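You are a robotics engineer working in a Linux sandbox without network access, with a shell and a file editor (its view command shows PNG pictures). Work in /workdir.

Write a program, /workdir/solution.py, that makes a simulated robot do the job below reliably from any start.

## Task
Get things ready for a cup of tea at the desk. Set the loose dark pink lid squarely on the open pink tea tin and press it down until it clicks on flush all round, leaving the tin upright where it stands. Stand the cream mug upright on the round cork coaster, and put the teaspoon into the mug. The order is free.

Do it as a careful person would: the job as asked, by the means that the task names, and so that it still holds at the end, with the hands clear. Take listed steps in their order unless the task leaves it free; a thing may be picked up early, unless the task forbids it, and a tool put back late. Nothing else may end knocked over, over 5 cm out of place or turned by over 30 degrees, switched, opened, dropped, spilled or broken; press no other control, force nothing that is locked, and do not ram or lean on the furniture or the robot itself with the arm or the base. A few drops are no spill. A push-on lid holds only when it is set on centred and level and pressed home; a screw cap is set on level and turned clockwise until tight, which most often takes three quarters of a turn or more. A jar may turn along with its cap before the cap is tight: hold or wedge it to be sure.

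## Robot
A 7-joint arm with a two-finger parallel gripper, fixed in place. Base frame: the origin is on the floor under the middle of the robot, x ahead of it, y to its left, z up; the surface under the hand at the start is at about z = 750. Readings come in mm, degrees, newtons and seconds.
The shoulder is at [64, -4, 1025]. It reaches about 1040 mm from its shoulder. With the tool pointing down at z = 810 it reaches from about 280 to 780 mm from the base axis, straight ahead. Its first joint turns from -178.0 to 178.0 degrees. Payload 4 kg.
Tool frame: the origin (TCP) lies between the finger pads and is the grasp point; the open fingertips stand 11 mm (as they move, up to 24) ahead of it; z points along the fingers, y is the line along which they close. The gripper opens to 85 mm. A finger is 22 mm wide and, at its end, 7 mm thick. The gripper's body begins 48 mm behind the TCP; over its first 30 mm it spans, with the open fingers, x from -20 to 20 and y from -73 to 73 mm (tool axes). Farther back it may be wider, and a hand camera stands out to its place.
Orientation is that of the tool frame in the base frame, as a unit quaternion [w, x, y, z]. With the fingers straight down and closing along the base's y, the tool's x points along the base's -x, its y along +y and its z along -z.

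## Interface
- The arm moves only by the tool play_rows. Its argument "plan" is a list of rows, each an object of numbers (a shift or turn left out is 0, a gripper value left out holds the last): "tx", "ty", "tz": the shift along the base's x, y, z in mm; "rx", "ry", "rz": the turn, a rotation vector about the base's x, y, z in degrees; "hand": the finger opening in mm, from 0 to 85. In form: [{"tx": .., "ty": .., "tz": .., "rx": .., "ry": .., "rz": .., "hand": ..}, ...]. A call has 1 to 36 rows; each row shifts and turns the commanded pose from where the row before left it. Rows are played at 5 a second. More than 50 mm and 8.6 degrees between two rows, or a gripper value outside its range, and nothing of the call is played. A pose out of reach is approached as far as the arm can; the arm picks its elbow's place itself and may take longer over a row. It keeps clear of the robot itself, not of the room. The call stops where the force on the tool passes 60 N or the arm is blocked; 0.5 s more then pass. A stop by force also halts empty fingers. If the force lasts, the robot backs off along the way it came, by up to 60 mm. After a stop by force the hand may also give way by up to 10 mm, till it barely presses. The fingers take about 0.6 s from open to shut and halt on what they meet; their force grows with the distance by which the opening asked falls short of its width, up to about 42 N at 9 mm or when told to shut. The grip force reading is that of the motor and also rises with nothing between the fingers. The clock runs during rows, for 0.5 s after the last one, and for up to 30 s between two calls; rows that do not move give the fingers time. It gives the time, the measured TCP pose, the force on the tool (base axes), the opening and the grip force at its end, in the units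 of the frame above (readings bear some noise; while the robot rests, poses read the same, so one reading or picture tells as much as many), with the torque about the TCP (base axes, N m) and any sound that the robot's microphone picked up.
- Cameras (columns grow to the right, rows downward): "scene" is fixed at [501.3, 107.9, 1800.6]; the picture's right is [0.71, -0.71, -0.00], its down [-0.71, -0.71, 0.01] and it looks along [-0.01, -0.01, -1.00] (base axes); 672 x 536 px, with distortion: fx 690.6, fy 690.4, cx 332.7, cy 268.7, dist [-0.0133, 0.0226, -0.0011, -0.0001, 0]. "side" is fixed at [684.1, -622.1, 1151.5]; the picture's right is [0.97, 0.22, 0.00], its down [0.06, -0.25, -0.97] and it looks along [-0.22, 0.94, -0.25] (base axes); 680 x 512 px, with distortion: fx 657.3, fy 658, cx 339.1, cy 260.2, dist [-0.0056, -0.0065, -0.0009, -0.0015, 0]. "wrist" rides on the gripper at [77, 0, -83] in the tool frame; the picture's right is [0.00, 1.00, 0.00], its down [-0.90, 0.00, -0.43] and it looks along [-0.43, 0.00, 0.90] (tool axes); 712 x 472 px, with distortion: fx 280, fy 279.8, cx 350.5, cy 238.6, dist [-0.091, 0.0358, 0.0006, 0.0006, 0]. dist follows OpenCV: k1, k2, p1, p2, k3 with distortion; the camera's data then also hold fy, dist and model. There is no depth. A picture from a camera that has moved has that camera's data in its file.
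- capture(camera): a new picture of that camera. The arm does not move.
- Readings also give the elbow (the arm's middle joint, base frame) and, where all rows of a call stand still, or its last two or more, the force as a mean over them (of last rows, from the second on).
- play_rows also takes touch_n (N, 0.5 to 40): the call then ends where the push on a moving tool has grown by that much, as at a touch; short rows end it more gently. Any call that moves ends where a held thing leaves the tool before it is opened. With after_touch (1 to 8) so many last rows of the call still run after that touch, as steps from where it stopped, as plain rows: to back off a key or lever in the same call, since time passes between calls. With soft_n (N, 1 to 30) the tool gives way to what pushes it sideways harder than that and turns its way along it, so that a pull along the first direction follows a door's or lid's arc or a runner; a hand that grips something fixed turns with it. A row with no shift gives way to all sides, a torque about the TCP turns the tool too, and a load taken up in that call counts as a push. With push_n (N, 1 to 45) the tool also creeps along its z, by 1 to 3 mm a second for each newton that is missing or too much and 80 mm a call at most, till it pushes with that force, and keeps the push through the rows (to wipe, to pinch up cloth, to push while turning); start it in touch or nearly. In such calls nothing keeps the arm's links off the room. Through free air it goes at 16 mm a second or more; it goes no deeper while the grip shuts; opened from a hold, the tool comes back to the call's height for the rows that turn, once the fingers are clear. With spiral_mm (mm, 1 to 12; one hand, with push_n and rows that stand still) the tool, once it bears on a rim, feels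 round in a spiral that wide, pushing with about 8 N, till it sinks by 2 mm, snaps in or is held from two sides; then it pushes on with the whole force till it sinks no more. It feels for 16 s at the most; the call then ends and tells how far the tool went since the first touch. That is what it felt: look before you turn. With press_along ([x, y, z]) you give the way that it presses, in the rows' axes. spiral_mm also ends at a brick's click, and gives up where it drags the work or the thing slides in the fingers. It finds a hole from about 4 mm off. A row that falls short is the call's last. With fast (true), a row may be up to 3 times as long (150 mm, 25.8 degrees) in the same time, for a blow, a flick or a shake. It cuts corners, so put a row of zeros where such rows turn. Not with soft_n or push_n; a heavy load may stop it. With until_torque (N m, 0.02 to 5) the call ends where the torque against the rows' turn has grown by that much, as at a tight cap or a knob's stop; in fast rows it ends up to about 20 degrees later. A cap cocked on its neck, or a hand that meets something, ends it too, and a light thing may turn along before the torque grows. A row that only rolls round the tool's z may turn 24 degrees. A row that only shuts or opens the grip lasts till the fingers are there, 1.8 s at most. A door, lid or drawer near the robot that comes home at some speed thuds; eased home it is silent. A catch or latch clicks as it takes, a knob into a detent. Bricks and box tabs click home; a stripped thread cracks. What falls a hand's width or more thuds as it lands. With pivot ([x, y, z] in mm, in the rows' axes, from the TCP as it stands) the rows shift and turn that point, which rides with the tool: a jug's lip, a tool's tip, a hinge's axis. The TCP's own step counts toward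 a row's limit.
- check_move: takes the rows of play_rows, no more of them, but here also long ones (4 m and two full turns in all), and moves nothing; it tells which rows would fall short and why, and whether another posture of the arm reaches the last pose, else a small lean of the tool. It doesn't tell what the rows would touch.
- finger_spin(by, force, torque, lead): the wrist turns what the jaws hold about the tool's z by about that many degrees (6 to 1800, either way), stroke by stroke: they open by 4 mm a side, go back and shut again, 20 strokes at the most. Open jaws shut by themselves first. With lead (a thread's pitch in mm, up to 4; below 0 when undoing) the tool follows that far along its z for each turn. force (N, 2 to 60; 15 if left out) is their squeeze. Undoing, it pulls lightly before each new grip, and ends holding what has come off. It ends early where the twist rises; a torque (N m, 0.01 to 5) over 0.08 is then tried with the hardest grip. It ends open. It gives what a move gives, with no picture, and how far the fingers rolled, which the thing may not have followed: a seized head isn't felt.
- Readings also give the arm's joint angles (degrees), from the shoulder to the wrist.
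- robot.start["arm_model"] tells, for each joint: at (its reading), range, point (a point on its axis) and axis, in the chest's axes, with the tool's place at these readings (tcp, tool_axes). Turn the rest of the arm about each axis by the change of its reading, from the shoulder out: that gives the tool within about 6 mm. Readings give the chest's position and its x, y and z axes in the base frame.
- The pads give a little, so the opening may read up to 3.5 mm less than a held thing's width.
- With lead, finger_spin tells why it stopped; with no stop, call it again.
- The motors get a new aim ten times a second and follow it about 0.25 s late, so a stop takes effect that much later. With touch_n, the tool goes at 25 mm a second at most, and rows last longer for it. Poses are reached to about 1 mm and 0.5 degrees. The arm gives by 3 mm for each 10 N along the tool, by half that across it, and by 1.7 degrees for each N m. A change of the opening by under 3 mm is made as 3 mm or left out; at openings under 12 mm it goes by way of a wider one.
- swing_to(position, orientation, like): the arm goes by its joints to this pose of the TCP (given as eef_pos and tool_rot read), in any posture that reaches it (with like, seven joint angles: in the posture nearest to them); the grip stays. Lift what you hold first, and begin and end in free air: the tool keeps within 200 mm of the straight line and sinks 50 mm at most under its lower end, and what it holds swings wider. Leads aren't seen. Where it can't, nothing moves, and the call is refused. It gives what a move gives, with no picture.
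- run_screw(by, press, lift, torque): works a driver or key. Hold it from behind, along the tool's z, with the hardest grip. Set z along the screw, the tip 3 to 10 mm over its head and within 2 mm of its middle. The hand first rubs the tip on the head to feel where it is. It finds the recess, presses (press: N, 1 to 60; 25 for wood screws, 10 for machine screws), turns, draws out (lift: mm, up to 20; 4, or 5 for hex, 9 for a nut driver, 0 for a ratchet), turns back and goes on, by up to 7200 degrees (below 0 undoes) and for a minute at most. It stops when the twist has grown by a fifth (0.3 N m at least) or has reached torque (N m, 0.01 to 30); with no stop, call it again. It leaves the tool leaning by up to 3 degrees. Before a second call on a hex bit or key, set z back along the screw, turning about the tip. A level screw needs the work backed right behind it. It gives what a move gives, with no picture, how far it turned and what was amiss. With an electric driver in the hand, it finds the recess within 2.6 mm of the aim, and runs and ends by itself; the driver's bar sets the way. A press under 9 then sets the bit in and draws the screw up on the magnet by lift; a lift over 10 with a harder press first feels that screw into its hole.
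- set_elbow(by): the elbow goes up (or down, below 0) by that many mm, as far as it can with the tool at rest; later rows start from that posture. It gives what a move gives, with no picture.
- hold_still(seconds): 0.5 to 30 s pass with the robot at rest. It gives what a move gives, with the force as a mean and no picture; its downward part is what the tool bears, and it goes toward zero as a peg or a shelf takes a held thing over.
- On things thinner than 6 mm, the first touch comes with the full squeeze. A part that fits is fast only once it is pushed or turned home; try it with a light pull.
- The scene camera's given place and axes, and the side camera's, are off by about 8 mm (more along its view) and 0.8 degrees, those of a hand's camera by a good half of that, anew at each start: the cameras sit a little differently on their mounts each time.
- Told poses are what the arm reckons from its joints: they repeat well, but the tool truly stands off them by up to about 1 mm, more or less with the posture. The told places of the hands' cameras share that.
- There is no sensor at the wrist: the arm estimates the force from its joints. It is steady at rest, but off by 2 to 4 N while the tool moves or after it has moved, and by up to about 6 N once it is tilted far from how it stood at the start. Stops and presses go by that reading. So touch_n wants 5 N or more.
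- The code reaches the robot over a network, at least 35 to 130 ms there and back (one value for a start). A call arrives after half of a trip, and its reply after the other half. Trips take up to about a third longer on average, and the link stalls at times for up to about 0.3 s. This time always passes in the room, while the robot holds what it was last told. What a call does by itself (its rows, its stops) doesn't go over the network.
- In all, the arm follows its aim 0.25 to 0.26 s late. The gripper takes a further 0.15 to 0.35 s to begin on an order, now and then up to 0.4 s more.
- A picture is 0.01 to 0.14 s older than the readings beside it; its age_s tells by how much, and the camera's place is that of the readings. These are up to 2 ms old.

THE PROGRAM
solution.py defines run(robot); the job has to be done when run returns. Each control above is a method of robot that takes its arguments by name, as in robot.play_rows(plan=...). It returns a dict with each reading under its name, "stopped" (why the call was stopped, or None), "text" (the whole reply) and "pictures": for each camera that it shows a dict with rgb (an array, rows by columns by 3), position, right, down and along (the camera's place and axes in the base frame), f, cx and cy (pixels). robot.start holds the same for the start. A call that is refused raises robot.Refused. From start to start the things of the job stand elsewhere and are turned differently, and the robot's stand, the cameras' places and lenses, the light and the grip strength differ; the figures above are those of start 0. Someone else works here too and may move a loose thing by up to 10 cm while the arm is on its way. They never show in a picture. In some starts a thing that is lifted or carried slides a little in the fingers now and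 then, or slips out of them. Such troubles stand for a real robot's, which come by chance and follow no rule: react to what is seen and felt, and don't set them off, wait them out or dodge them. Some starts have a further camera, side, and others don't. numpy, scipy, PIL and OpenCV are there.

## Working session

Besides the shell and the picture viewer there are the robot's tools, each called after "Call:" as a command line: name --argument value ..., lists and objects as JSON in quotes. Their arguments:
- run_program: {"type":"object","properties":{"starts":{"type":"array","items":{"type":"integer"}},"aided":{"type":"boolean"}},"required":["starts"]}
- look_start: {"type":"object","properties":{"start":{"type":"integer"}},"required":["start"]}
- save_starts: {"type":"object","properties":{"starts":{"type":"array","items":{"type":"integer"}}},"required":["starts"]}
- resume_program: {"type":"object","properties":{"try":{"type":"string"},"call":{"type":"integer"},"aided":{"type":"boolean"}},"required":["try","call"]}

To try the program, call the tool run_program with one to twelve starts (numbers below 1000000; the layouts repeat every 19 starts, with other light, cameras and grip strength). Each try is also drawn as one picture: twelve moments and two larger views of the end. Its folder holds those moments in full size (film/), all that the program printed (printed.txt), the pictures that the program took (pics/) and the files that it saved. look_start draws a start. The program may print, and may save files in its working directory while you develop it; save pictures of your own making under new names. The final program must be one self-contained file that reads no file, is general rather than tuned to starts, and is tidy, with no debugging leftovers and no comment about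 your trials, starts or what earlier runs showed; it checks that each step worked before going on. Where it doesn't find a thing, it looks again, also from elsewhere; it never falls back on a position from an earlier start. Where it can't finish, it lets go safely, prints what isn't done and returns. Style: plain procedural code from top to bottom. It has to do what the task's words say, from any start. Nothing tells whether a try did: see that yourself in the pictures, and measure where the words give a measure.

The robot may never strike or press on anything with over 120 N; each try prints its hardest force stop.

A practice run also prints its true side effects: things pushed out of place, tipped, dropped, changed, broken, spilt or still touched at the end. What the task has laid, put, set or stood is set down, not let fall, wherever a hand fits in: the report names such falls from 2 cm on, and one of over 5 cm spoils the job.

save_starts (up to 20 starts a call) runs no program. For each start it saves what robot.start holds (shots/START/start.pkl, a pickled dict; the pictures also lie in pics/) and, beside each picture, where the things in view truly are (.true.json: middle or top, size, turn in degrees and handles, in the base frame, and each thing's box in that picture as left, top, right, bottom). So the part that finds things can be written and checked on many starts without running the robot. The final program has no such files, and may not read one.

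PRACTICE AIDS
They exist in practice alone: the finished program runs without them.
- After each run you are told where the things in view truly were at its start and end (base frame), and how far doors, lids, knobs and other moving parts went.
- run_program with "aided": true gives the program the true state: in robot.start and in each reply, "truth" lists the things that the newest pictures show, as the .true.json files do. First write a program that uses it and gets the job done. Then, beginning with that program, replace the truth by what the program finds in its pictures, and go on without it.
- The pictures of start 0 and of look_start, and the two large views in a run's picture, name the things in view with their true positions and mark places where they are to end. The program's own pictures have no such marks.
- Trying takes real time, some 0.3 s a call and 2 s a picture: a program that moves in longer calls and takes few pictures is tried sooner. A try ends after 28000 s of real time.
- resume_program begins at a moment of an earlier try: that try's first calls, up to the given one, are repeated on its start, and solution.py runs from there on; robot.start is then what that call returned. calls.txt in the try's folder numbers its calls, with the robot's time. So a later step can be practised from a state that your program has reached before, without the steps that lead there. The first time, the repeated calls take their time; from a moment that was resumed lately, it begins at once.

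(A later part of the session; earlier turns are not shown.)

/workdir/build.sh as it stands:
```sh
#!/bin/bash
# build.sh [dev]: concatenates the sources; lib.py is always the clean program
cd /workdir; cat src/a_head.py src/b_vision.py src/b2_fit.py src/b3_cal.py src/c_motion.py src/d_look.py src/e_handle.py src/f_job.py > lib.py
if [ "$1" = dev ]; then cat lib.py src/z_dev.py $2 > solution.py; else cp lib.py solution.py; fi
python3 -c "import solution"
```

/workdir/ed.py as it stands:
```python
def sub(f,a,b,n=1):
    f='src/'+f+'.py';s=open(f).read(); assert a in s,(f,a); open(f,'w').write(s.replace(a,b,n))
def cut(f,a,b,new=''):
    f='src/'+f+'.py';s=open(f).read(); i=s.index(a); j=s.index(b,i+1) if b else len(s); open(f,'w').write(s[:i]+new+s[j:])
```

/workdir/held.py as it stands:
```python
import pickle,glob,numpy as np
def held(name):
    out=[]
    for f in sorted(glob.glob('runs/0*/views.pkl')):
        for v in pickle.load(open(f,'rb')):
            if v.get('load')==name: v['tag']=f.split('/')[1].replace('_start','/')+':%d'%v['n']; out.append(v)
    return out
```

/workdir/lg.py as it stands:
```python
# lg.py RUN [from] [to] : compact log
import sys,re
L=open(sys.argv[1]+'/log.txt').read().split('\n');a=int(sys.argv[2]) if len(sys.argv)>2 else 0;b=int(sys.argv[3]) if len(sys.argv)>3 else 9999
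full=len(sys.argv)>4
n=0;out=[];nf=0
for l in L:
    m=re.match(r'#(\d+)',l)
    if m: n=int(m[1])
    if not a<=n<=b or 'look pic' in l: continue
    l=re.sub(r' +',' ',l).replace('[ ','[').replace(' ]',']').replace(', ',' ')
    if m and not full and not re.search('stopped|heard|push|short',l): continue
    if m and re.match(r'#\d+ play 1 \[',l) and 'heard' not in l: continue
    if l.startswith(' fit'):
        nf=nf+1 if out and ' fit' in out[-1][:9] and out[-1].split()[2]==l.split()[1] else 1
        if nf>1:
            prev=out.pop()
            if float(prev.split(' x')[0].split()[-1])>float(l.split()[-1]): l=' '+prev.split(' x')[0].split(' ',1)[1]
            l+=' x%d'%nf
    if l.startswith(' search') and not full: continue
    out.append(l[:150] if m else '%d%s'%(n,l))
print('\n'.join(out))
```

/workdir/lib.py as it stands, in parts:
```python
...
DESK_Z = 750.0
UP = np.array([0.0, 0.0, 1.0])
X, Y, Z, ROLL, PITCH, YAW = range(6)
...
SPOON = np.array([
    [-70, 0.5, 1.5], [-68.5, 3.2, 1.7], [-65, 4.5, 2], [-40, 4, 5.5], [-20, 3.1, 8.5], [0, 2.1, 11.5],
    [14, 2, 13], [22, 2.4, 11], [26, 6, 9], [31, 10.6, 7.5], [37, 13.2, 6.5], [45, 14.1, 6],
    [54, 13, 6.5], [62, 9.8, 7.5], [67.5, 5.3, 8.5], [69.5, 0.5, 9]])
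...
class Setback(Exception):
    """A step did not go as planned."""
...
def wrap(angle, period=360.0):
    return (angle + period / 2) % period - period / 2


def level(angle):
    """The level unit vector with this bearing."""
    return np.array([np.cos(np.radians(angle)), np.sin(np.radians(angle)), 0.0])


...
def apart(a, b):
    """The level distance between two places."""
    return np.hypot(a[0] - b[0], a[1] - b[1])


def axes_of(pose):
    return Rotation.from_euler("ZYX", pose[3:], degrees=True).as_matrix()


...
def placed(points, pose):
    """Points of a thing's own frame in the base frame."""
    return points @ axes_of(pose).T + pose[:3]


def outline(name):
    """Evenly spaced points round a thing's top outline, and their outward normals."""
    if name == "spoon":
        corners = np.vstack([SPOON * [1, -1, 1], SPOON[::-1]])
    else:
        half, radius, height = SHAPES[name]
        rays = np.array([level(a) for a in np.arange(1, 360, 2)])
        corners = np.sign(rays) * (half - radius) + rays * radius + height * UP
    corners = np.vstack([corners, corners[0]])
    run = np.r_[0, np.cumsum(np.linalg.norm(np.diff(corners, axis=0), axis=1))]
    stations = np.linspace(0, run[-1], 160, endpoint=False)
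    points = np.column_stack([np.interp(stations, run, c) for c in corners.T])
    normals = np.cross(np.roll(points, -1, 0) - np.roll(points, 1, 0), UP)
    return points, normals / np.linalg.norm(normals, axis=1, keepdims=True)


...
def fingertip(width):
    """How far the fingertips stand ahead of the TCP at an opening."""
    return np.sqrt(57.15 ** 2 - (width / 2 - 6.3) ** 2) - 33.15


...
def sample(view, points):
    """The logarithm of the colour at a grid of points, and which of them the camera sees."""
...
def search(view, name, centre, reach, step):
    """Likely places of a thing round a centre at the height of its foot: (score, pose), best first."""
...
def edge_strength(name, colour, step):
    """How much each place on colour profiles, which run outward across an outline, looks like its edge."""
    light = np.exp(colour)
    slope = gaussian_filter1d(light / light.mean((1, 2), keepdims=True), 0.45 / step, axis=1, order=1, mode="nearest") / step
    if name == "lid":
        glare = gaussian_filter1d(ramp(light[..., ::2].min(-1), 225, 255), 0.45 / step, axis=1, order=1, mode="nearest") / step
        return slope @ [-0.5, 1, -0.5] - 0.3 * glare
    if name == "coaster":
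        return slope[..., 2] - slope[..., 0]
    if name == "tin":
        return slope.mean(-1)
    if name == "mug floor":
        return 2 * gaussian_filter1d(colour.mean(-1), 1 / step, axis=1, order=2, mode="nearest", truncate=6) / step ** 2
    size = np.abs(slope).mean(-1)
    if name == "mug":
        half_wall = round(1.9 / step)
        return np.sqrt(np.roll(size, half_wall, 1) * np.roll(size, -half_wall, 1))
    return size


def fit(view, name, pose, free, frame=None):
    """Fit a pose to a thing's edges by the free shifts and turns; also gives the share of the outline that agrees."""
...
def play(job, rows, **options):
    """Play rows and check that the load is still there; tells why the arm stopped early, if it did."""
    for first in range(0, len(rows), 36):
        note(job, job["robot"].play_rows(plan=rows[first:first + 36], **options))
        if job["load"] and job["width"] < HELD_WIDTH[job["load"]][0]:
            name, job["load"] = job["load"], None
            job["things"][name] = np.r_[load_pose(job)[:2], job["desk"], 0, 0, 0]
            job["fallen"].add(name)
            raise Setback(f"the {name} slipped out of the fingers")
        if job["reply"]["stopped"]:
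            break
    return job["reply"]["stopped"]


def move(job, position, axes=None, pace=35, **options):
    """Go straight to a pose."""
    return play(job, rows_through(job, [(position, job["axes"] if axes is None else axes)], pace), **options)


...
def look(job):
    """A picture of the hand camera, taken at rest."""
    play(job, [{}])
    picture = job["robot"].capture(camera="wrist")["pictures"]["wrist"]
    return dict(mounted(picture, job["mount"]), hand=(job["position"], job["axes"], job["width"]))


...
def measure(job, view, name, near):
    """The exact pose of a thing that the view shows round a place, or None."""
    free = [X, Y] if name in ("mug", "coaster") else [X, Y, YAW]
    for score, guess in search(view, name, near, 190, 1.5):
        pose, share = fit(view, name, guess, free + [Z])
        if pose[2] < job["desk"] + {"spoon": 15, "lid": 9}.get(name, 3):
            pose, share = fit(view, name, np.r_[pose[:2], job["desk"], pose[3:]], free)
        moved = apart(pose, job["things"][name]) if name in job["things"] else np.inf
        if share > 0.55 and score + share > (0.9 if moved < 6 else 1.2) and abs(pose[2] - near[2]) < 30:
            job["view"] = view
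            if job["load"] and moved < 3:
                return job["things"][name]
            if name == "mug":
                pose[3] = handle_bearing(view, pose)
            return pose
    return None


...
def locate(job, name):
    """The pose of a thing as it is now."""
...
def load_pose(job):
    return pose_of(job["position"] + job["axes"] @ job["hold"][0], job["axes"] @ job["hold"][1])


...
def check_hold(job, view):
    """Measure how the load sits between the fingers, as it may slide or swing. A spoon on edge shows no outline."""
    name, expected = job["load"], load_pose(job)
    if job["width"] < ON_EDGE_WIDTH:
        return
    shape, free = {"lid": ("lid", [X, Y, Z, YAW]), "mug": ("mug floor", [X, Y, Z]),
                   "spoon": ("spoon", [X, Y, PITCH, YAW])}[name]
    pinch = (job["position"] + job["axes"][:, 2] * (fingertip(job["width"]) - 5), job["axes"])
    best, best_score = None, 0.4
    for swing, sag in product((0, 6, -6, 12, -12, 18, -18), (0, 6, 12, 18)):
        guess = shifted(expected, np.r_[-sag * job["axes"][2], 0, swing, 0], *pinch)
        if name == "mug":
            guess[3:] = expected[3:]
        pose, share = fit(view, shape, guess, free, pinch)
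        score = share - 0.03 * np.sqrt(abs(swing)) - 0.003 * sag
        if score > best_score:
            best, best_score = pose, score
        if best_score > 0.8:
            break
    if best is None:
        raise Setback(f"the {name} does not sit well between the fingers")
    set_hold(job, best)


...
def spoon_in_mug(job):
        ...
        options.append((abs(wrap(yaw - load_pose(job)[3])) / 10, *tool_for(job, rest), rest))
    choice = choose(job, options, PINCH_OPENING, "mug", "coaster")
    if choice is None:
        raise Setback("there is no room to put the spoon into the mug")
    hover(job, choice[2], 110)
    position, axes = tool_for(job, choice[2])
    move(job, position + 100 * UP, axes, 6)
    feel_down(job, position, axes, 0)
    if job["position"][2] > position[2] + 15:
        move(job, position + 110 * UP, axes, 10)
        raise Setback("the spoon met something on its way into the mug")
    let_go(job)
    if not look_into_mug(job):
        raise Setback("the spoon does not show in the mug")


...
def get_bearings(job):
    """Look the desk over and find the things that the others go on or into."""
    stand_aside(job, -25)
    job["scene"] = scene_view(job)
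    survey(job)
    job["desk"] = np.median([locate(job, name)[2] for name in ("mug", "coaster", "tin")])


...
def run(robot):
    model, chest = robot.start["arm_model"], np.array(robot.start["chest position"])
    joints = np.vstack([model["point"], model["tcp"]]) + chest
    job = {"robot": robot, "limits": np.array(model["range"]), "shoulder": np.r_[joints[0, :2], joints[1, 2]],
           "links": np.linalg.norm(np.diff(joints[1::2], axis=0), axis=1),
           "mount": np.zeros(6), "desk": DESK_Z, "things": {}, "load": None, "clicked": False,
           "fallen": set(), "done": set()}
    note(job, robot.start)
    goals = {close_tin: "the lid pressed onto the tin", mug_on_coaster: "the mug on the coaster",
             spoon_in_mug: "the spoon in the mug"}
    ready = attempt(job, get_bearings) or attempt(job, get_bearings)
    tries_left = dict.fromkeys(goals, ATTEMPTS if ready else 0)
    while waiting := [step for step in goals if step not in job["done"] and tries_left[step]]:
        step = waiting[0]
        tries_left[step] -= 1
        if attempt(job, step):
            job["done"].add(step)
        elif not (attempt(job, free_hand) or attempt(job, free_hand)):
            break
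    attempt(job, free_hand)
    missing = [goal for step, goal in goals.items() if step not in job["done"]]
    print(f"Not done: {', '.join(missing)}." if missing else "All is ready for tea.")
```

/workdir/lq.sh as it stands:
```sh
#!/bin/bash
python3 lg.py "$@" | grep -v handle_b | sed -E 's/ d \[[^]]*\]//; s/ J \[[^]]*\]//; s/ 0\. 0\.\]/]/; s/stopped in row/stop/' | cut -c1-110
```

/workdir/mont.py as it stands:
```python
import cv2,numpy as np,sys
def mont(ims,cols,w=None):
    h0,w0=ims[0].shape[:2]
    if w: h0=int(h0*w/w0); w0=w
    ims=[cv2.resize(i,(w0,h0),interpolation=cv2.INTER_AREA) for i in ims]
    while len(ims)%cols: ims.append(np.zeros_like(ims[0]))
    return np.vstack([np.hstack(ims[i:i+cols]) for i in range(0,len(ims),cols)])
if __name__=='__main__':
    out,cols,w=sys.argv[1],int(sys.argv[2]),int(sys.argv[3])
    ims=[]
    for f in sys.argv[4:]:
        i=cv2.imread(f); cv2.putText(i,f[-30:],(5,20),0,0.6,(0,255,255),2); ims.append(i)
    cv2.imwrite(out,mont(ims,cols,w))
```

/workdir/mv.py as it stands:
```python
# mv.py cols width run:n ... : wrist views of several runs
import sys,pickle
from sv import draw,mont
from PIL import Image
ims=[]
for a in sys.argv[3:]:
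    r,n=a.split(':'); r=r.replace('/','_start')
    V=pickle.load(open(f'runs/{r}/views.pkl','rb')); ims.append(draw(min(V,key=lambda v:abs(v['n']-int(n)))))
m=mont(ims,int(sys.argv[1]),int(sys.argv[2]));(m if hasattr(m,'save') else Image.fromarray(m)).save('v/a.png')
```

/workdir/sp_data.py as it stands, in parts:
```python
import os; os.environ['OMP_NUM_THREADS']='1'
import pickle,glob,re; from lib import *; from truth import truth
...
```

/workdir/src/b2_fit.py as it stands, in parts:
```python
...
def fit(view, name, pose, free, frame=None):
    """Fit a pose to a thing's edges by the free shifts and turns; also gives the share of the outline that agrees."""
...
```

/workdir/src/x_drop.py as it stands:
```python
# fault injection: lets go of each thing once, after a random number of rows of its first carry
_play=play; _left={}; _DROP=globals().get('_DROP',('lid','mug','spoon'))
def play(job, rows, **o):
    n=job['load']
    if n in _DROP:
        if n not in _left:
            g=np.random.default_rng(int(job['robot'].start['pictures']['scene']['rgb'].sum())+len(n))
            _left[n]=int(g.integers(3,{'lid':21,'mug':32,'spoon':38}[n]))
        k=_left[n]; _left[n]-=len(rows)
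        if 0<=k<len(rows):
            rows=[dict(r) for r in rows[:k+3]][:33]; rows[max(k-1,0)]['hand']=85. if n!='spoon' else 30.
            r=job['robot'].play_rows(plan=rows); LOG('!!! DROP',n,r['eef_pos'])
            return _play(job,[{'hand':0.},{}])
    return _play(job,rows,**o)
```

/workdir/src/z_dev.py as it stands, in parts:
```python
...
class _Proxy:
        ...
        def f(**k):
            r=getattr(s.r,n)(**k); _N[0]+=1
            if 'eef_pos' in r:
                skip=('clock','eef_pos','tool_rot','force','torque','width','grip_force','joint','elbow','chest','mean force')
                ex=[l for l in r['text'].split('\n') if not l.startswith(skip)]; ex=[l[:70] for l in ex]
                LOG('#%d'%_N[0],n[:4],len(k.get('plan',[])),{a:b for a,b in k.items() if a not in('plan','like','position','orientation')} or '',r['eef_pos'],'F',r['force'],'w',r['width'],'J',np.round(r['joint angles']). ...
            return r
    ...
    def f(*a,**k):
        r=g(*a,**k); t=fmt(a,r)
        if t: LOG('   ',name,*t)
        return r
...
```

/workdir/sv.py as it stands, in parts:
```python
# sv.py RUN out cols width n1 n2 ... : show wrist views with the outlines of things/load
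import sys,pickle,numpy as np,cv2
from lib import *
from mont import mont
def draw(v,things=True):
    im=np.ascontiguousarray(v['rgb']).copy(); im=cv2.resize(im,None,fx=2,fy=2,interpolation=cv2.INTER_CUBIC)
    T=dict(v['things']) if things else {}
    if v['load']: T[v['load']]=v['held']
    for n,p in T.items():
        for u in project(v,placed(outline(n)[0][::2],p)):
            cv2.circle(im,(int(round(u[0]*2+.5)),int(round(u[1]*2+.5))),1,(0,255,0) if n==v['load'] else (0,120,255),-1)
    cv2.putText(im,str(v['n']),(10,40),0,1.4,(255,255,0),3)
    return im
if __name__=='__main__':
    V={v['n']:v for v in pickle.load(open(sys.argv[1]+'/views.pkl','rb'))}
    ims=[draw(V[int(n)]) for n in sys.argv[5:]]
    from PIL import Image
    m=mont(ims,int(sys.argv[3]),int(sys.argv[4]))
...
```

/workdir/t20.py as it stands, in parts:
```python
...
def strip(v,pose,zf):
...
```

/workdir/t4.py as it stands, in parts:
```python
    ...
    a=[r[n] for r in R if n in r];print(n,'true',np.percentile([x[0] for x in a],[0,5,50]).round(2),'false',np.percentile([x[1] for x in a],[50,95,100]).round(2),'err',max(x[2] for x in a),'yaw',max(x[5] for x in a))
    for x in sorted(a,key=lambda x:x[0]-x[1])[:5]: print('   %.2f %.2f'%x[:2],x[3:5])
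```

```bash
cd /workdir && cat > t49.py <<'EOF'
import os,sys; os.environ['OMP_NUM_THREADS']='1'
import pickle; import lib; from lib import *
from sv import mont
from PIL import Image
D=pickle.load(open('sp.pkl','rb')); G=pickle.load(open('spg.pkl','rb')); ims=[]
for (tag,v,p,pre),g in zip(D,G):
    q,s=fit(v,'spoon',p if pre else g[0][1],[X,Y,YAW])
    if s<.66 or apart(q,p)>3.5:
        print(tag,int(pre),'%.2f %.2f'%(g[0][0],s),np.round((q-p)[:3]@axes_of(p),1)[:2],round(wrap(q[3]-p[3]),1),round(apart(v['origin'],p)))
        grid=np.stack(np.meshgrid(np.arange(-85,85,.35),np.arange(-28,28,.35),[7.]),-1)[:,:,0]
        c,_=sample(v,placed(grid,p)); im=np.clip((np.exp(c)-12)*1.4,0,255).astype(np.uint8).copy(); cv2.putText(im,tag,(2,14),0,.5,(255,255,0),1); ims.append(im)
ims=ims[:21]
while len(ims)%3: ims.append(ims[0]*0)
Image.fromarray(np.vstack([np.hstack(ims[i:i+3]) for i in range(0,len(ims),3)])).save('v/a.png')
EOF
python3 t49.py
```

```text
007/3:144 0 0.78 0.75 [  0.8 -13.7] 5.9 5
007/3:147 0 0.75 0.72 [  0.8 -13.8] 6.0 19
007/3:150 0 0.84 0.72 [  1.5 -15.4] 6.0 32
008/0:140 0 0.79 0.66 [2.7 3. ] 1.2 5
008/1:91 0 0.72 0.64 [-1. -1.] 1.2 32
009/2:44 0 0.33 0.17 [-13.4 122.9] 63.0 63
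010/7:160 1 0.36 0.58 [ 3.  -0.2] 0.2 76
010/8:78 0 0.60 0.59 [ 3.5 -6.1] 1.3 108
014/11:41 0 0.30 0.31 [-116.9  -69.7] -6.3 100
014/11:243 0 0.61 0.42 [ 0.7 -3.8] 4.8 21
014/11:246 0 0.62 0.58 [1.5 0.2] -0.0 6
014/13:35 0 0.34 0.33 [152.7  50.6] -3.4 110
014/13:150 0 0.66 0.58 [-1.2 -4.8] 4.4 120
017/11:44 0 0.31 0.31 [ -52.1 -201. ] -110.1 101
017/11:108 0 0.58 0.51 [-0.2 -3.9] 4.7 21
017/11:111 0 0.61 0.55 [-0.9  0.4] 0.3 5
017/11:190 0 0.60 0.65 [ 0.3 -0.4] -0.9 21
017/11:193 0 0.57 0.56 [0.2 0.3] 0.0 5
017/11:275 0 0.57 0.48 [-0.8 -4.2] 4.7 20
017/11:278 0 0.57 0.63 [ 0.7 -0.3] -0.5 5
017/13:35 0 0.34 0.37 [221.1  43.9] -65.9 111
017/17:48 0 0.34 0.20 [181.5 116.1] 66.2 112
```

View /workdir/v/a.png

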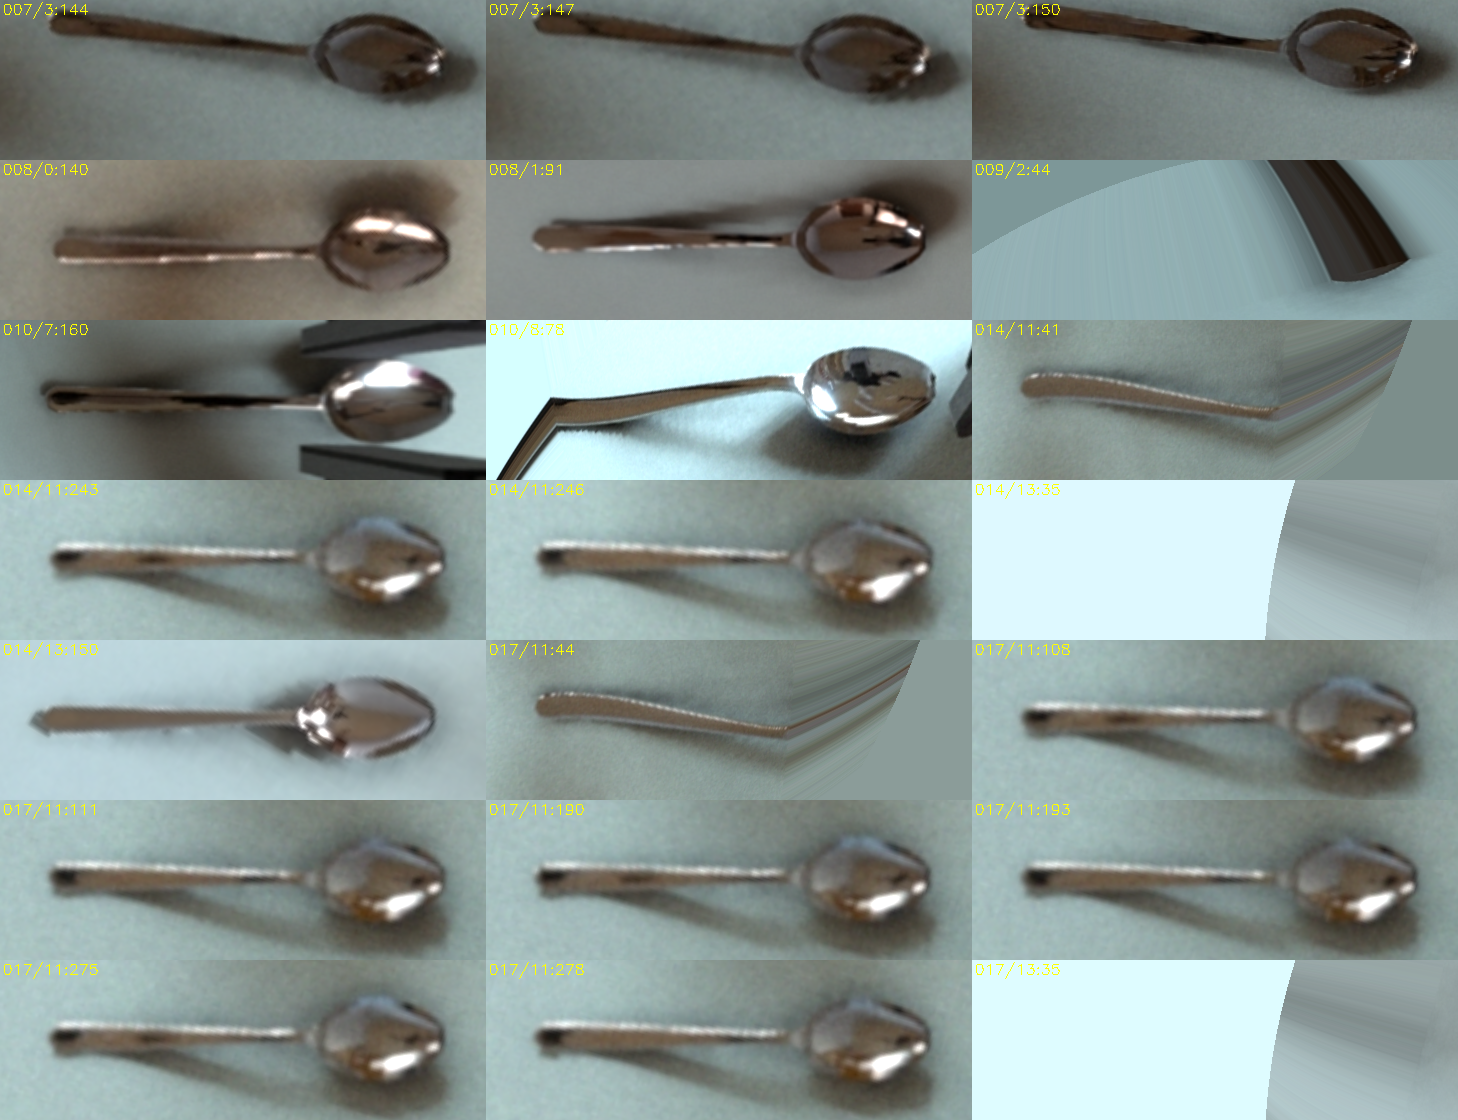

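```bash
cd /workdir && cat > t48.py <<'EOF'
import os,sys; os.environ['OMP_NUM_THREADS']='1'
import pickle; import lib; from lib import *
D=pickle.load(open('sp.pkl','rb')); G=pickle.load(open('spg.pkl','rb'))
K=[(d,g) for d,g in zip(D,G) if (d[3] or apart(d[1]['origin'],d[2])<60) and not d[0].startswith(('007/3','008/0:14'))]
old=lib.edge_strength
def mk(log,k,sg=.45,sh=0):
    def es(name,colour,step):
        c=colour if log else np.exp(colour)/np.exp(colour).mean((1,2),keepdims=True)
        s=gaussian_filter1d(c,sg/step,axis=1,order=1,mode='nearest')/step
        return np.abs(s).mean(-1)+k*np.abs(s[...,0]-s[...,1])+sh*(s[...,1]-s[...,0])
    return es
L=[('old',old),('lin2',mk(0,2)),('lin4',mk(0,4)),('log0',mk(1,0)),('log2',mk(1,2)),('log4',mk(1,4)),('lin sh3',mk(0,0,sh=3)),('log sh3',mk(1,0,sh=3)),('log sh6',mk(1,0,sh=6)),('lin sh6',mk(0,0,sh=6))]
for nm,es in L[int(sys.argv[1])::2]:
    lib.edge_strength=es; R=[]
    for (tag,v,p,pre),g in K:
        q,s=fit(v,'spoon',p if pre else g[0][1],[X,Y,YAW]); F=[(fit(v,'spoon',x[1],[X,Y,YAW])[1],x[0]) for x in g[1:]]
        R.append((s,apart(q,p),abs(wrap(q[3]-p[3])),max(f[0] for f in F),2 if pre else s+g[0][0],max(sum(f) for f in F)))
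    R=np.array(R); print(nm,'share',np.percentile(R[:,0],[0,10,50]).round(2),'err',np.percentile(R[:,1],[50,90,100]).round(1),np.percentile(R[:,2],[50,90,100]).round(1),'false',np.percentile(R[:,3],[50,90,100]).round(2),'sum %.2f %.2f'%(R[:,4].min(),R[:,5].max()))
EOF
(python3 t48.py 0 & python3 t48.py 1; wait)
```

```text
old share [0.42 0.6  0.81] err [1.3 2.3 4.3] [0.3 1.1 4.8] false [0.32 0.41 0.55] sum 1.04 0.84
lin4 share [0.52 0.67 0.83] err [1.3 2.6 4.6] [0.4 1.1 4.9] false [0.42 0.51 0.61] sum 1.12 0.97
log2 share [0.45 0.61 0.76] err [1.2 2.3 4.1] [0.4 1.2 5. ] false [0.39 0.46 0.62] sum 1.05 0.94
lin sh3 share [0.6  0.69 0.84] err [1.1 1.7 3.2] [0.4 0.9 1.3] false [0.38 0.46 0.67] sum 1.18 0.99
log sh6 share [0.57 0.6  0.73] err [1.1 1.9 2.2] [0.3 0.8 1.4] false [0.44 0.51 0.68] sum 1.16 0.96
lin2 share [0.49 0.68 0.83] err [1.3 2.3 4.8] [0.4 1.1 4.3] false [0.38 0.47 0.55] sum 1.07 0.91
log0 share [0.44 0.59 0.76] err [1.3 2.5 4.2] [0.4 1.3 5.7] false [0.31 0.4  0.6 ] sum 1.02 0.88
log4 share [0.51 0.59 0.73] err [1.2 2.2 4. ] [0.4 1.2 5. ] false [0.43 0.51 0.64] sum 1.10 0.93
log sh3 share [0.58 0.62 0.75] err [1.1 1.9 2.6] [0.4 1.  1.5] false [0.39 0.48 0.65] sum 1.18 0.95
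lin sh6 share [0.64 0.69 0.83] err [1.2 1.8 3.1] [0.4 0.8 1.2] false [0.41 0.49 0.7 ] sum 1.22 0.99
```

```bash
cd /workdir && cat > e1.py <<'EOF'
from ed import *
sub('b2_fit','''    return size


def fit''','''    return size + 4 * np.maximum(slope[..., 1] - slope[..., 0], 0)


def fit''')
EOF
cp lib.py lib_old.py; python3 e1.py; ./build.sh dev; sed -i 's/^for nm,es in L.*/for nm,es in L[:1]:/' t48.py; cat > t50.py <<'EOF'
import os,sys; os.environ['OMP_NUM_THREADS']='1'
from held import *; import lib, lib_old
from lib import *
V=[v for v in held('spoon') if v['hand'][2]>6 and v['tag']>'008']
for L in (lib_old,lib):
    out=[]
    for v in V:
        p,a,w=v['hand']; pinch=(p+a[:,2]*(fingertip(w)-5),a)
        q,s=L.fit(v,'spoon',v['held'],[X,Y,PITCH,YAW],pinch)
        out.append('%.0f:%.0f'%(s*100,np.linalg.norm(placed(SPOON[-1],q)-placed(SPOON[-1],v['held']))))
    print(*out)
EOF
(python3 t48.py 0 & python3 t50.py; wait)
```

```text
83:8 84:2 91:8 71:11 81:18 87:2 88:1 92:1 27:41 91:2 98:5 59:44 71:20 79:14 79:6 78:1 88:7 79:3 70:1 86:1 93:3 84:2 95:2 72:4 87:2 60:15 89:1 72:2 93:1 71:5 80:4 71:1 87:3 59:4 91:5 85:1 84:2 84:1 75:2 79:2 82:2 87:1 84:4 75:11 80:2 92:0 92:5 86:1 80:8 92:8 79:4 91:1 82:3 74:2 70:5 91:8 77:4 88:7
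77:6 87:5 78:3 74:9 80:20 91:2 89:0 93:1 44:12 97:2 98:5 66:1 66:21 80:16 92:2 77:6 91:7 85:3 75:1 86:1 98:3 96:1 78:2 75:5 90:2 83:4 92:1 63:2 95:1 90:4 80:4 79:4 89:4 62:2 94:5 83:1 84:2 92:1 81:2 80:2 86:2 73:1 85:4 84:2 92:3 82:0 97:5 91:1 97:2 93:8 85:4 93:1 84:3 88:1 70:3 95:8 79:4 84:7
old share [0.47 0.69 0.84] err [1.3 2.4 4.4] [0.4 1.1 4.8] false [0.41 0.48 0.63] sum 1.08 0.98
```

```bash
cd /workdir && sed -i 's/return size + 4 \* np.maximum(slope\[..., 1\] - slope\[..., 0\], 0)/return size + 4 * (slope[..., 1] - slope[..., 0])/' src/b2_fit.py; ./build.sh dev; (python3 t48.py 0 & python3 t50.py; wait)
```

```text
83:8 84:2 91:8 71:11 81:18 87:2 88:1 92:1 27:41 91:2 98:5 59:44 71:20 79:14 79:6 78:1 88:7 79:3 70:1 86:1 93:3 84:2 95:2 72:4 87:2 60:15 89:1 72:2 93:1 71:5 80:4 71:1 87:3 59:4 91:5 85:1 84:2 84:1 75:2 79:2 82:2 87:1 84:4 75:11 80:2 92:0 92:5 86:1 80:8 92:8 79:4 91:1 82:3 74:2 70:5 91:8 77:4 88:7
85:6 79:10 67:3 65:4 53:8 91:2 89:1 78:3 33:14 97:1 97:5 67:1 53:18 79:17 93:2 72:6 92:7 85:3 78:1 80:1 98:3 92:1 76:3 71:4 90:2 84:4 91:1 70:5 94:0 89:4 67:4 79:4 89:4 69:9 94:5 83:1 84:2 93:1 63:11 80:2 88:2 53:18 80:4 83:2 96:3 71:1 85:5 91:1 97:2 95:8 89:4 91:1 86:3 84:2 62:7 96:8 82:4 73:6
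old share [0.62 0.7  0.84] err [1.2 1.7 3.1] [0.4 0.9 1.3] false [0.4  0.47 0.68] sum 1.20 0.98
```

```bash
cd /workdir && cat > e1.py <<'EOF'
from ed import *
sub('b2_fit','''    return size + 4 * (slope[..., 1] - slope[..., 0])
''','''    if name == "spoon":
        return size + 4 * (slope[..., 1] - slope[..., 0])
    return size
''')
sub('b_vision','''    if name == "spoon":
        corners''','''    if name in ("spoon", "held spoon"):
        corners''')
sub('e_handle','''("spoon", [X, Y, PITCH, YAW])''','''("held spoon", [X, Y, PITCH, YAW])''')
EOF
python3 e1.py; ./build.sh dev; cat > t51.py <<'EOF'
# true/false score+share from logs, all names
import glob,re,numpy as np
from collections import defaultdict
R=defaultdict(list)
for f in sorted(glob.glob('runs/01[347]*/log.txt')):
    L=open(f).read().split('\n')
    for i,l in enumerate(L):
        m=re.match(r'\s+search (\w+) ([\d.]+) ',l)
        if m and L[i+1].strip().startswith('fit'):
            R[m[1]].append((float(m[2]),float(L[i+1].split()[-1]),f.split('/')[1],i))
for k,v in R.items():
    print(k,len(v),*['%.0f/%.0f'%(a*100,b*100) for a,b,*_ in sorted(v,key=lambda x:x[0]+x[1]) if .75<a+b<1.5])
EOF
python3 t51.py
```

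```text
mug 286 38/39 32/46 33/47 39/43 41/44 26/60 26/64 66/49 67/52 66/55 67/55 67/55 93/41 65/72 70/68 68/70 66/73 68/72 70/71 70/72 66/76 93/49 69/74 69/74 70/73
coaster 41
tin 36
lid 73 85/62 87/61
spoon 83 48/29 36/41 35/42 37/41 44/34 32/47 39/42 48/33 33/52 59/53 59/54 57/59 61/55 63/54 64/53 60/57 60/59 61/59 64/57 58/63 61/67 75/53 77/53 71/61 79/55 71/67 75/65 75/68 68/77 67/78 59/87 71/76 76/71 62/86 77/71 72/76
```

```bash
cd /workdir && cat >> t51.py <<'EOF'
for a,b,f,i in R['mug']+R['lid']:
    if a>.6 and b<.63: 
        L=open(f'runs/{f}/log.txt').read().split('\n'); print(f,L[i-1].strip(),'|',L[i].strip()[:40],'|',L[i+1].strip()[:40],b,'|',L[i+2].strip()[:32],L[i+2][-4:])
EOF
python3 t51.py | tail -n +6
```

```text
014_start13 look pic 120 | search mug 0.66 [415.4 350.4   0. ] 0.66 | fit mug [415.8 351.6 738.8   0.    0.    0.55 | fit mug [416.2 348.9 750.    0.  0.41
014_start13 look pic 217 | search mug 0.66 [416.9 350.4   0. ] 0.65 | fit mug [415.3 351.2 740.8   0.    0.    0.49 | fit mug [414.8 349.2 750.    0.  0.46
014_start13 look pic 572 | search mug 0.67 [415.4 350.4   0. ] 0.65 | fit mug [415.6 351.2 740.2   0.    0.    0.52 | fit mug [414.4 348.8 750.    0.  0.46
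014_start13 look pic 660 | search mug 0.67 [416.9 350.4   0. ] 0.66 | fit mug [415.8 351.6 740.    0.    0.    0.55 | fit mug [414.4 348.8 750.    0.  0.46
014_start13 look pic 745 | search mug 0.67 [415.4 350.4   0. ] 0.65 | fit mug [415.3 351.4 740.8   0.    0.    0.55 | fit mug [414.2 349.  750.    0.  0.46
014_start15 look pic 195 | search mug 0.93 [467.9 164.4   0. ] 0.24 | fit mug [469.2 160.6 746.3   0.    0.    0.49 | fit mug [466.8 164.8 750.    0.  0.53
014_start15 look pic 251 | search mug 0.93 [467.9 164.4   0. ] 0.23 | fit mug [467.8 161.3 745.    0.    0.    0.41 | fit mug [467.1 165.1 750.    0.  0.42
014_start10 look pic 51 | search lid 0.87 [390.1 436.8  65. ] 0.01 | fit lid [391.5 436.5 754.5  60.2   0.    0.61 | #52 play 16  [389.1, 437.7, 815.  56]
014_start10 look pic 67 | search lid 0.85 [390.7 435.8  65. ] 0.00 | fit lid [391.  437.2 755.3  60.7   0.    0.62 | #68 play 16  [387.7, 438.0, 817.  56]
```

```bash
cd /workdir && python3 mv.py 2 600 014/13:120 014/15:195; ./lq.sh runs/014_start15 186 200 f | head -40
```

```text
186 search mug 0.95 [469.2 163.8 0.] 0.23 [367.2 157.8 0.]
186 fit mug [467.4 166.9 755.6 0.] 0.92
#188 play 4 [294.0 97.0 920.5] F [1.6 0.1 -2.1] w 85.0
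189 fit coaster [467.4 167. 750. 0.] 0.00
189!!! SETBACK the mug does not stand in the middle of the coaster
#191 play 2 [294.4 97.1 920.3] F [1.6 0.2 -2.3] w 85.0
#192 play 5 [294.5 96.7 985.8] F [0.4 0.1 -2.4] w 85.0
#193 play 7 [396.3 137.5 920.9] F [-0.4 -0.3 -2.1] w 85.0
194 search mug 0.93 [467.9 164.4 0.] 0.24 [370.4 156.9 0.]
194 fit mug [466.8 164.8 750. 0.] 0.53 x5
#196 play 3 [395.9 137.3 921.1] F [0.0 -0.4 -1.8] w 85.0
197 search mug 0.96 [469.4 162.9 0.] 0.23 [368.9 156.9 0.]
197 fit mug [470.1 162.3 739.7 0.] 0.69 x6
#199 play 14 [440.0 -177.8 1054.4] F [1.8 0.7 -1.1] w 85.0
#200 swin 0 [440.0 -177.6 1054.4] F [1.6 0.6 -1.2] w 85.0
200 search mug 0.97 [481.6 169.4 0.] 0.55 [919.6 203.4 0.]
```

View /workdir/v/a.png

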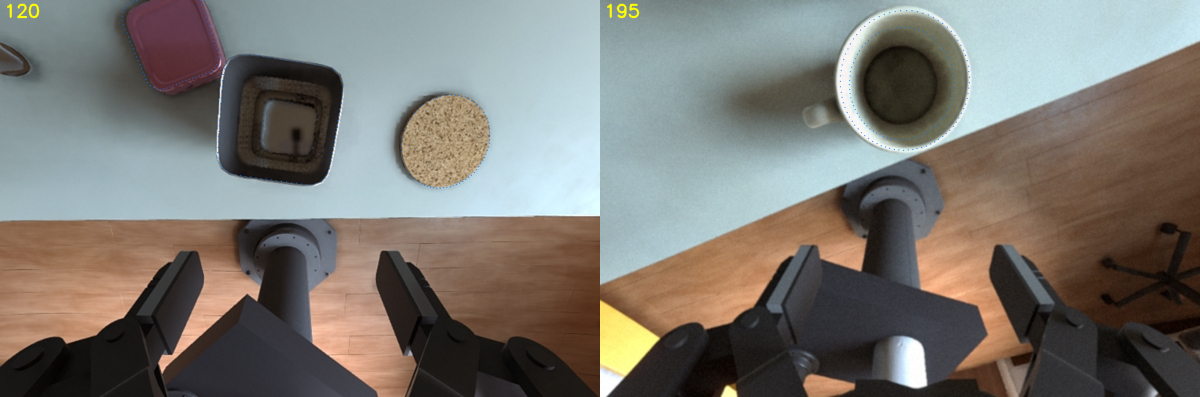

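```bash
cd /workdir && cat > e1.py <<'EOF'
from ed import *
import re,glob
cut('d_look','''        pose, share = fit(view, name, guess, free + [Z])''','''        moved = apart''','''        pose, share = fit(view, name, np.r_[guess[:2], DESK_Z, guess[3:]], free)
        for rise in (0, 6):
            raised, raised_share = fit(view, name, guess + [0, 0, rise, 0, 0, 0], free + [Z])
            if raised_share > share and raised[2] > DESK_Z + {"spoon": 15, "lid": 9}.get(name, 3):
                pose, share = raised, raised_share
''')
sub('d_look','else 1.2)','else 1.15)')
sub('f_job','''    job["desk"] = np.median([locate(job, name)[2] for name in ("mug", "coaster", "tin")])
''','''    for name in ("mug", "coaster", "tin"):
        locate(job, name)
''')
sub('f_job','"desk": DESK_Z, ','')
for f in glob.glob('src/[a-f]*.py'):
    s=open(f).read(); open(f,'w').write(s.replace('job["desk"]','DESK_Z'))
EOF
python3 e1.py; ./build.sh dev; cat > t52.py <<'EOF'
import os,sys; os.environ['OMP_NUM_THREADS']='1'
from held import *; from lib import *
for v in held('spoon'):
    if v['tag']>'013' and v['held'][4]>50:
        m=v['things']['mug']; q,s=fit(v,'mug',m,[X,Y]); print(v['tag'],'%.2f %.1f'%(s,apart(q,m)),'| off','%.2f'%max(fit(v,'mug',m+np.r_[50*level(a),0,0,0],[X,Y])[1] for a in range(0,360,60)),end='\n')
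EOF
python3 t52.py; grep -h "fit tin\|fit coaster" runs/017*/log.txt | awk '{print $2,$5}' | sort | uniq -c | sort -k2,2 -k3,3n | awk '{printf "%s:%s ",$3,$1}'
```

```text
013/6:130 0.66 1.0 | off 0.46
013/7:135 0.74 2.6 | off 0.33
013/9:115 0.65 6.1 | off 0.26
014/10:204 0.76 3.2 | off 0.50
014/12:233 0.89 1.2 | off 0.28
014/12:236 0.86 0.8 | off 0.32
014/15:291 0.77 3.9 | off 0.47
017/10:121 0.77 2.6 | off 0.40
017/11:375 0.74 2.8 | off 0.24
017/12:129 0.79 1.8 | off 0.26
017/13:134 0.66 0.6 | off 0.31
017/14:130 0.82 1.1 | off 0.29
017/15:114 0.68 3.7 | off 0.31
017/16:116 0.49 1.2 | off 0.30
017/17:147 0.74 2.0 | off 0.42
017/18:117 0.69 0.3 | off 0.33
748.4:1 748.7:1 748.8:1 748.9:1 749.2:3 749.4:1 749.5:1 749.6:1 749.7:2 750.:30 750.1:2 750.7:1 750.9:3 751.:1 748.7:2 749.:1 749.2:1 749.3:1 749.4:2 749.5:1 749.6:1 749.7:3 749.9:1 750.:19 750.1:1 750.2:1 750.3:2 750.8:1 751.5:1 
```

```bash
cd /workdir && cat > t52.py <<'EOF'
import os,sys; os.environ['OMP_NUM_THREADS']='1'
from held import *; from lib import *
for v in held('spoon'):
    if v['tag']>'013' and v['held'][4]>50:
        m=v['things']['mug']; print(v['tag'],*['%.2f@%.0f'%(s,apart(p,m)) for s,p in search(v,'mug',m,110,1.5)[:2]],end=' | ')
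EOF
python3 t52.py; python3 mv.py 3 474 017/16:116 017/13:134 017/10:121
```

```text
013/6:130 0.18@93 0.02@113 | 013/7:135 0.03@65 0.02@75 | 013/9:115 0.04@74 0.02@100 | 014/10:204 0.06@104 0.03@114 | 014/12:233 0.11@1 0.01@67 | 014/12:236 0.10@1 0.00@76 | 014/15:291 0.05@64 0.03@38 | 017/10:121 0.26@4 0.04@75 | 017/11:375 0.05@43 0.01@125 | 017/12:129 0.06@114 0.02@46 | 017/13:134 0.01@39 0.01@106 | 017/14:130 0.06@38 0.01@115 | 017/15:114 0.05@44 0.01@76 | 017/16:116 0.15@91 0.03@3 | 017/17:147 0.13@75 0.02@7 | 017/18:117 0.24@4 0.07@124 | 
```

View /workdir/v/a.png

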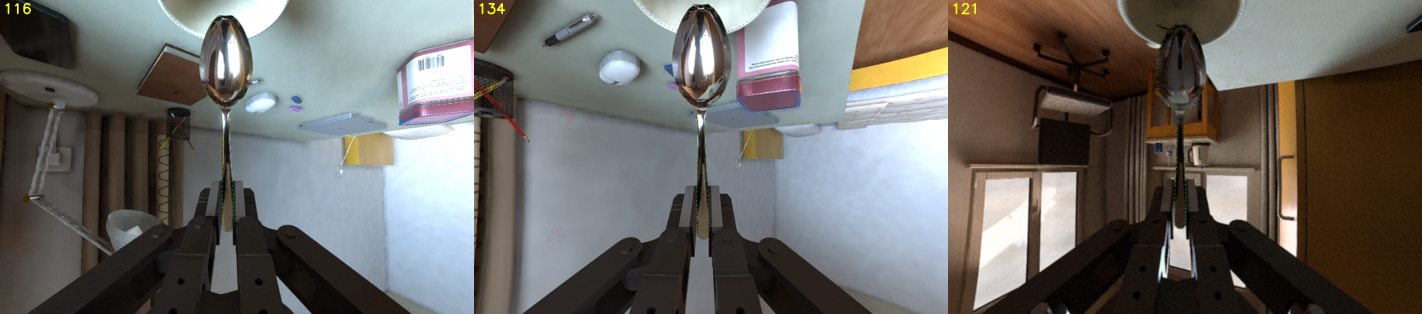

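```bash
cd /workdir && cat > e1.py <<'EOF'
from ed import *
sub('f_job','''    if job["position"][2] > position[2] + 15:
        move(job, position + 110 * UP, axes, 10)
        raise Setback("the spoon met something on its way into the mug")
''','''    in_the_open = fit(look(job), "held spoon", load_pose(job), [X, Y, Z])[1] > 0.6
    if in_the_open or job["position"][2] > position[2] + 15:
        move(job, position + 110 * UP, axes, 10)
        raise Setback("the spoon did not go down inside the mug")
''')
EOF
python3 e1.py; sed -i "s/{'lid':21,'mug':32,'spoon':38}/{'lid':30,'mug':30,'spoon':50}/" src/x_drop.py; ./build.sh dev src/x_drop.py
```

```text
(no output)
```

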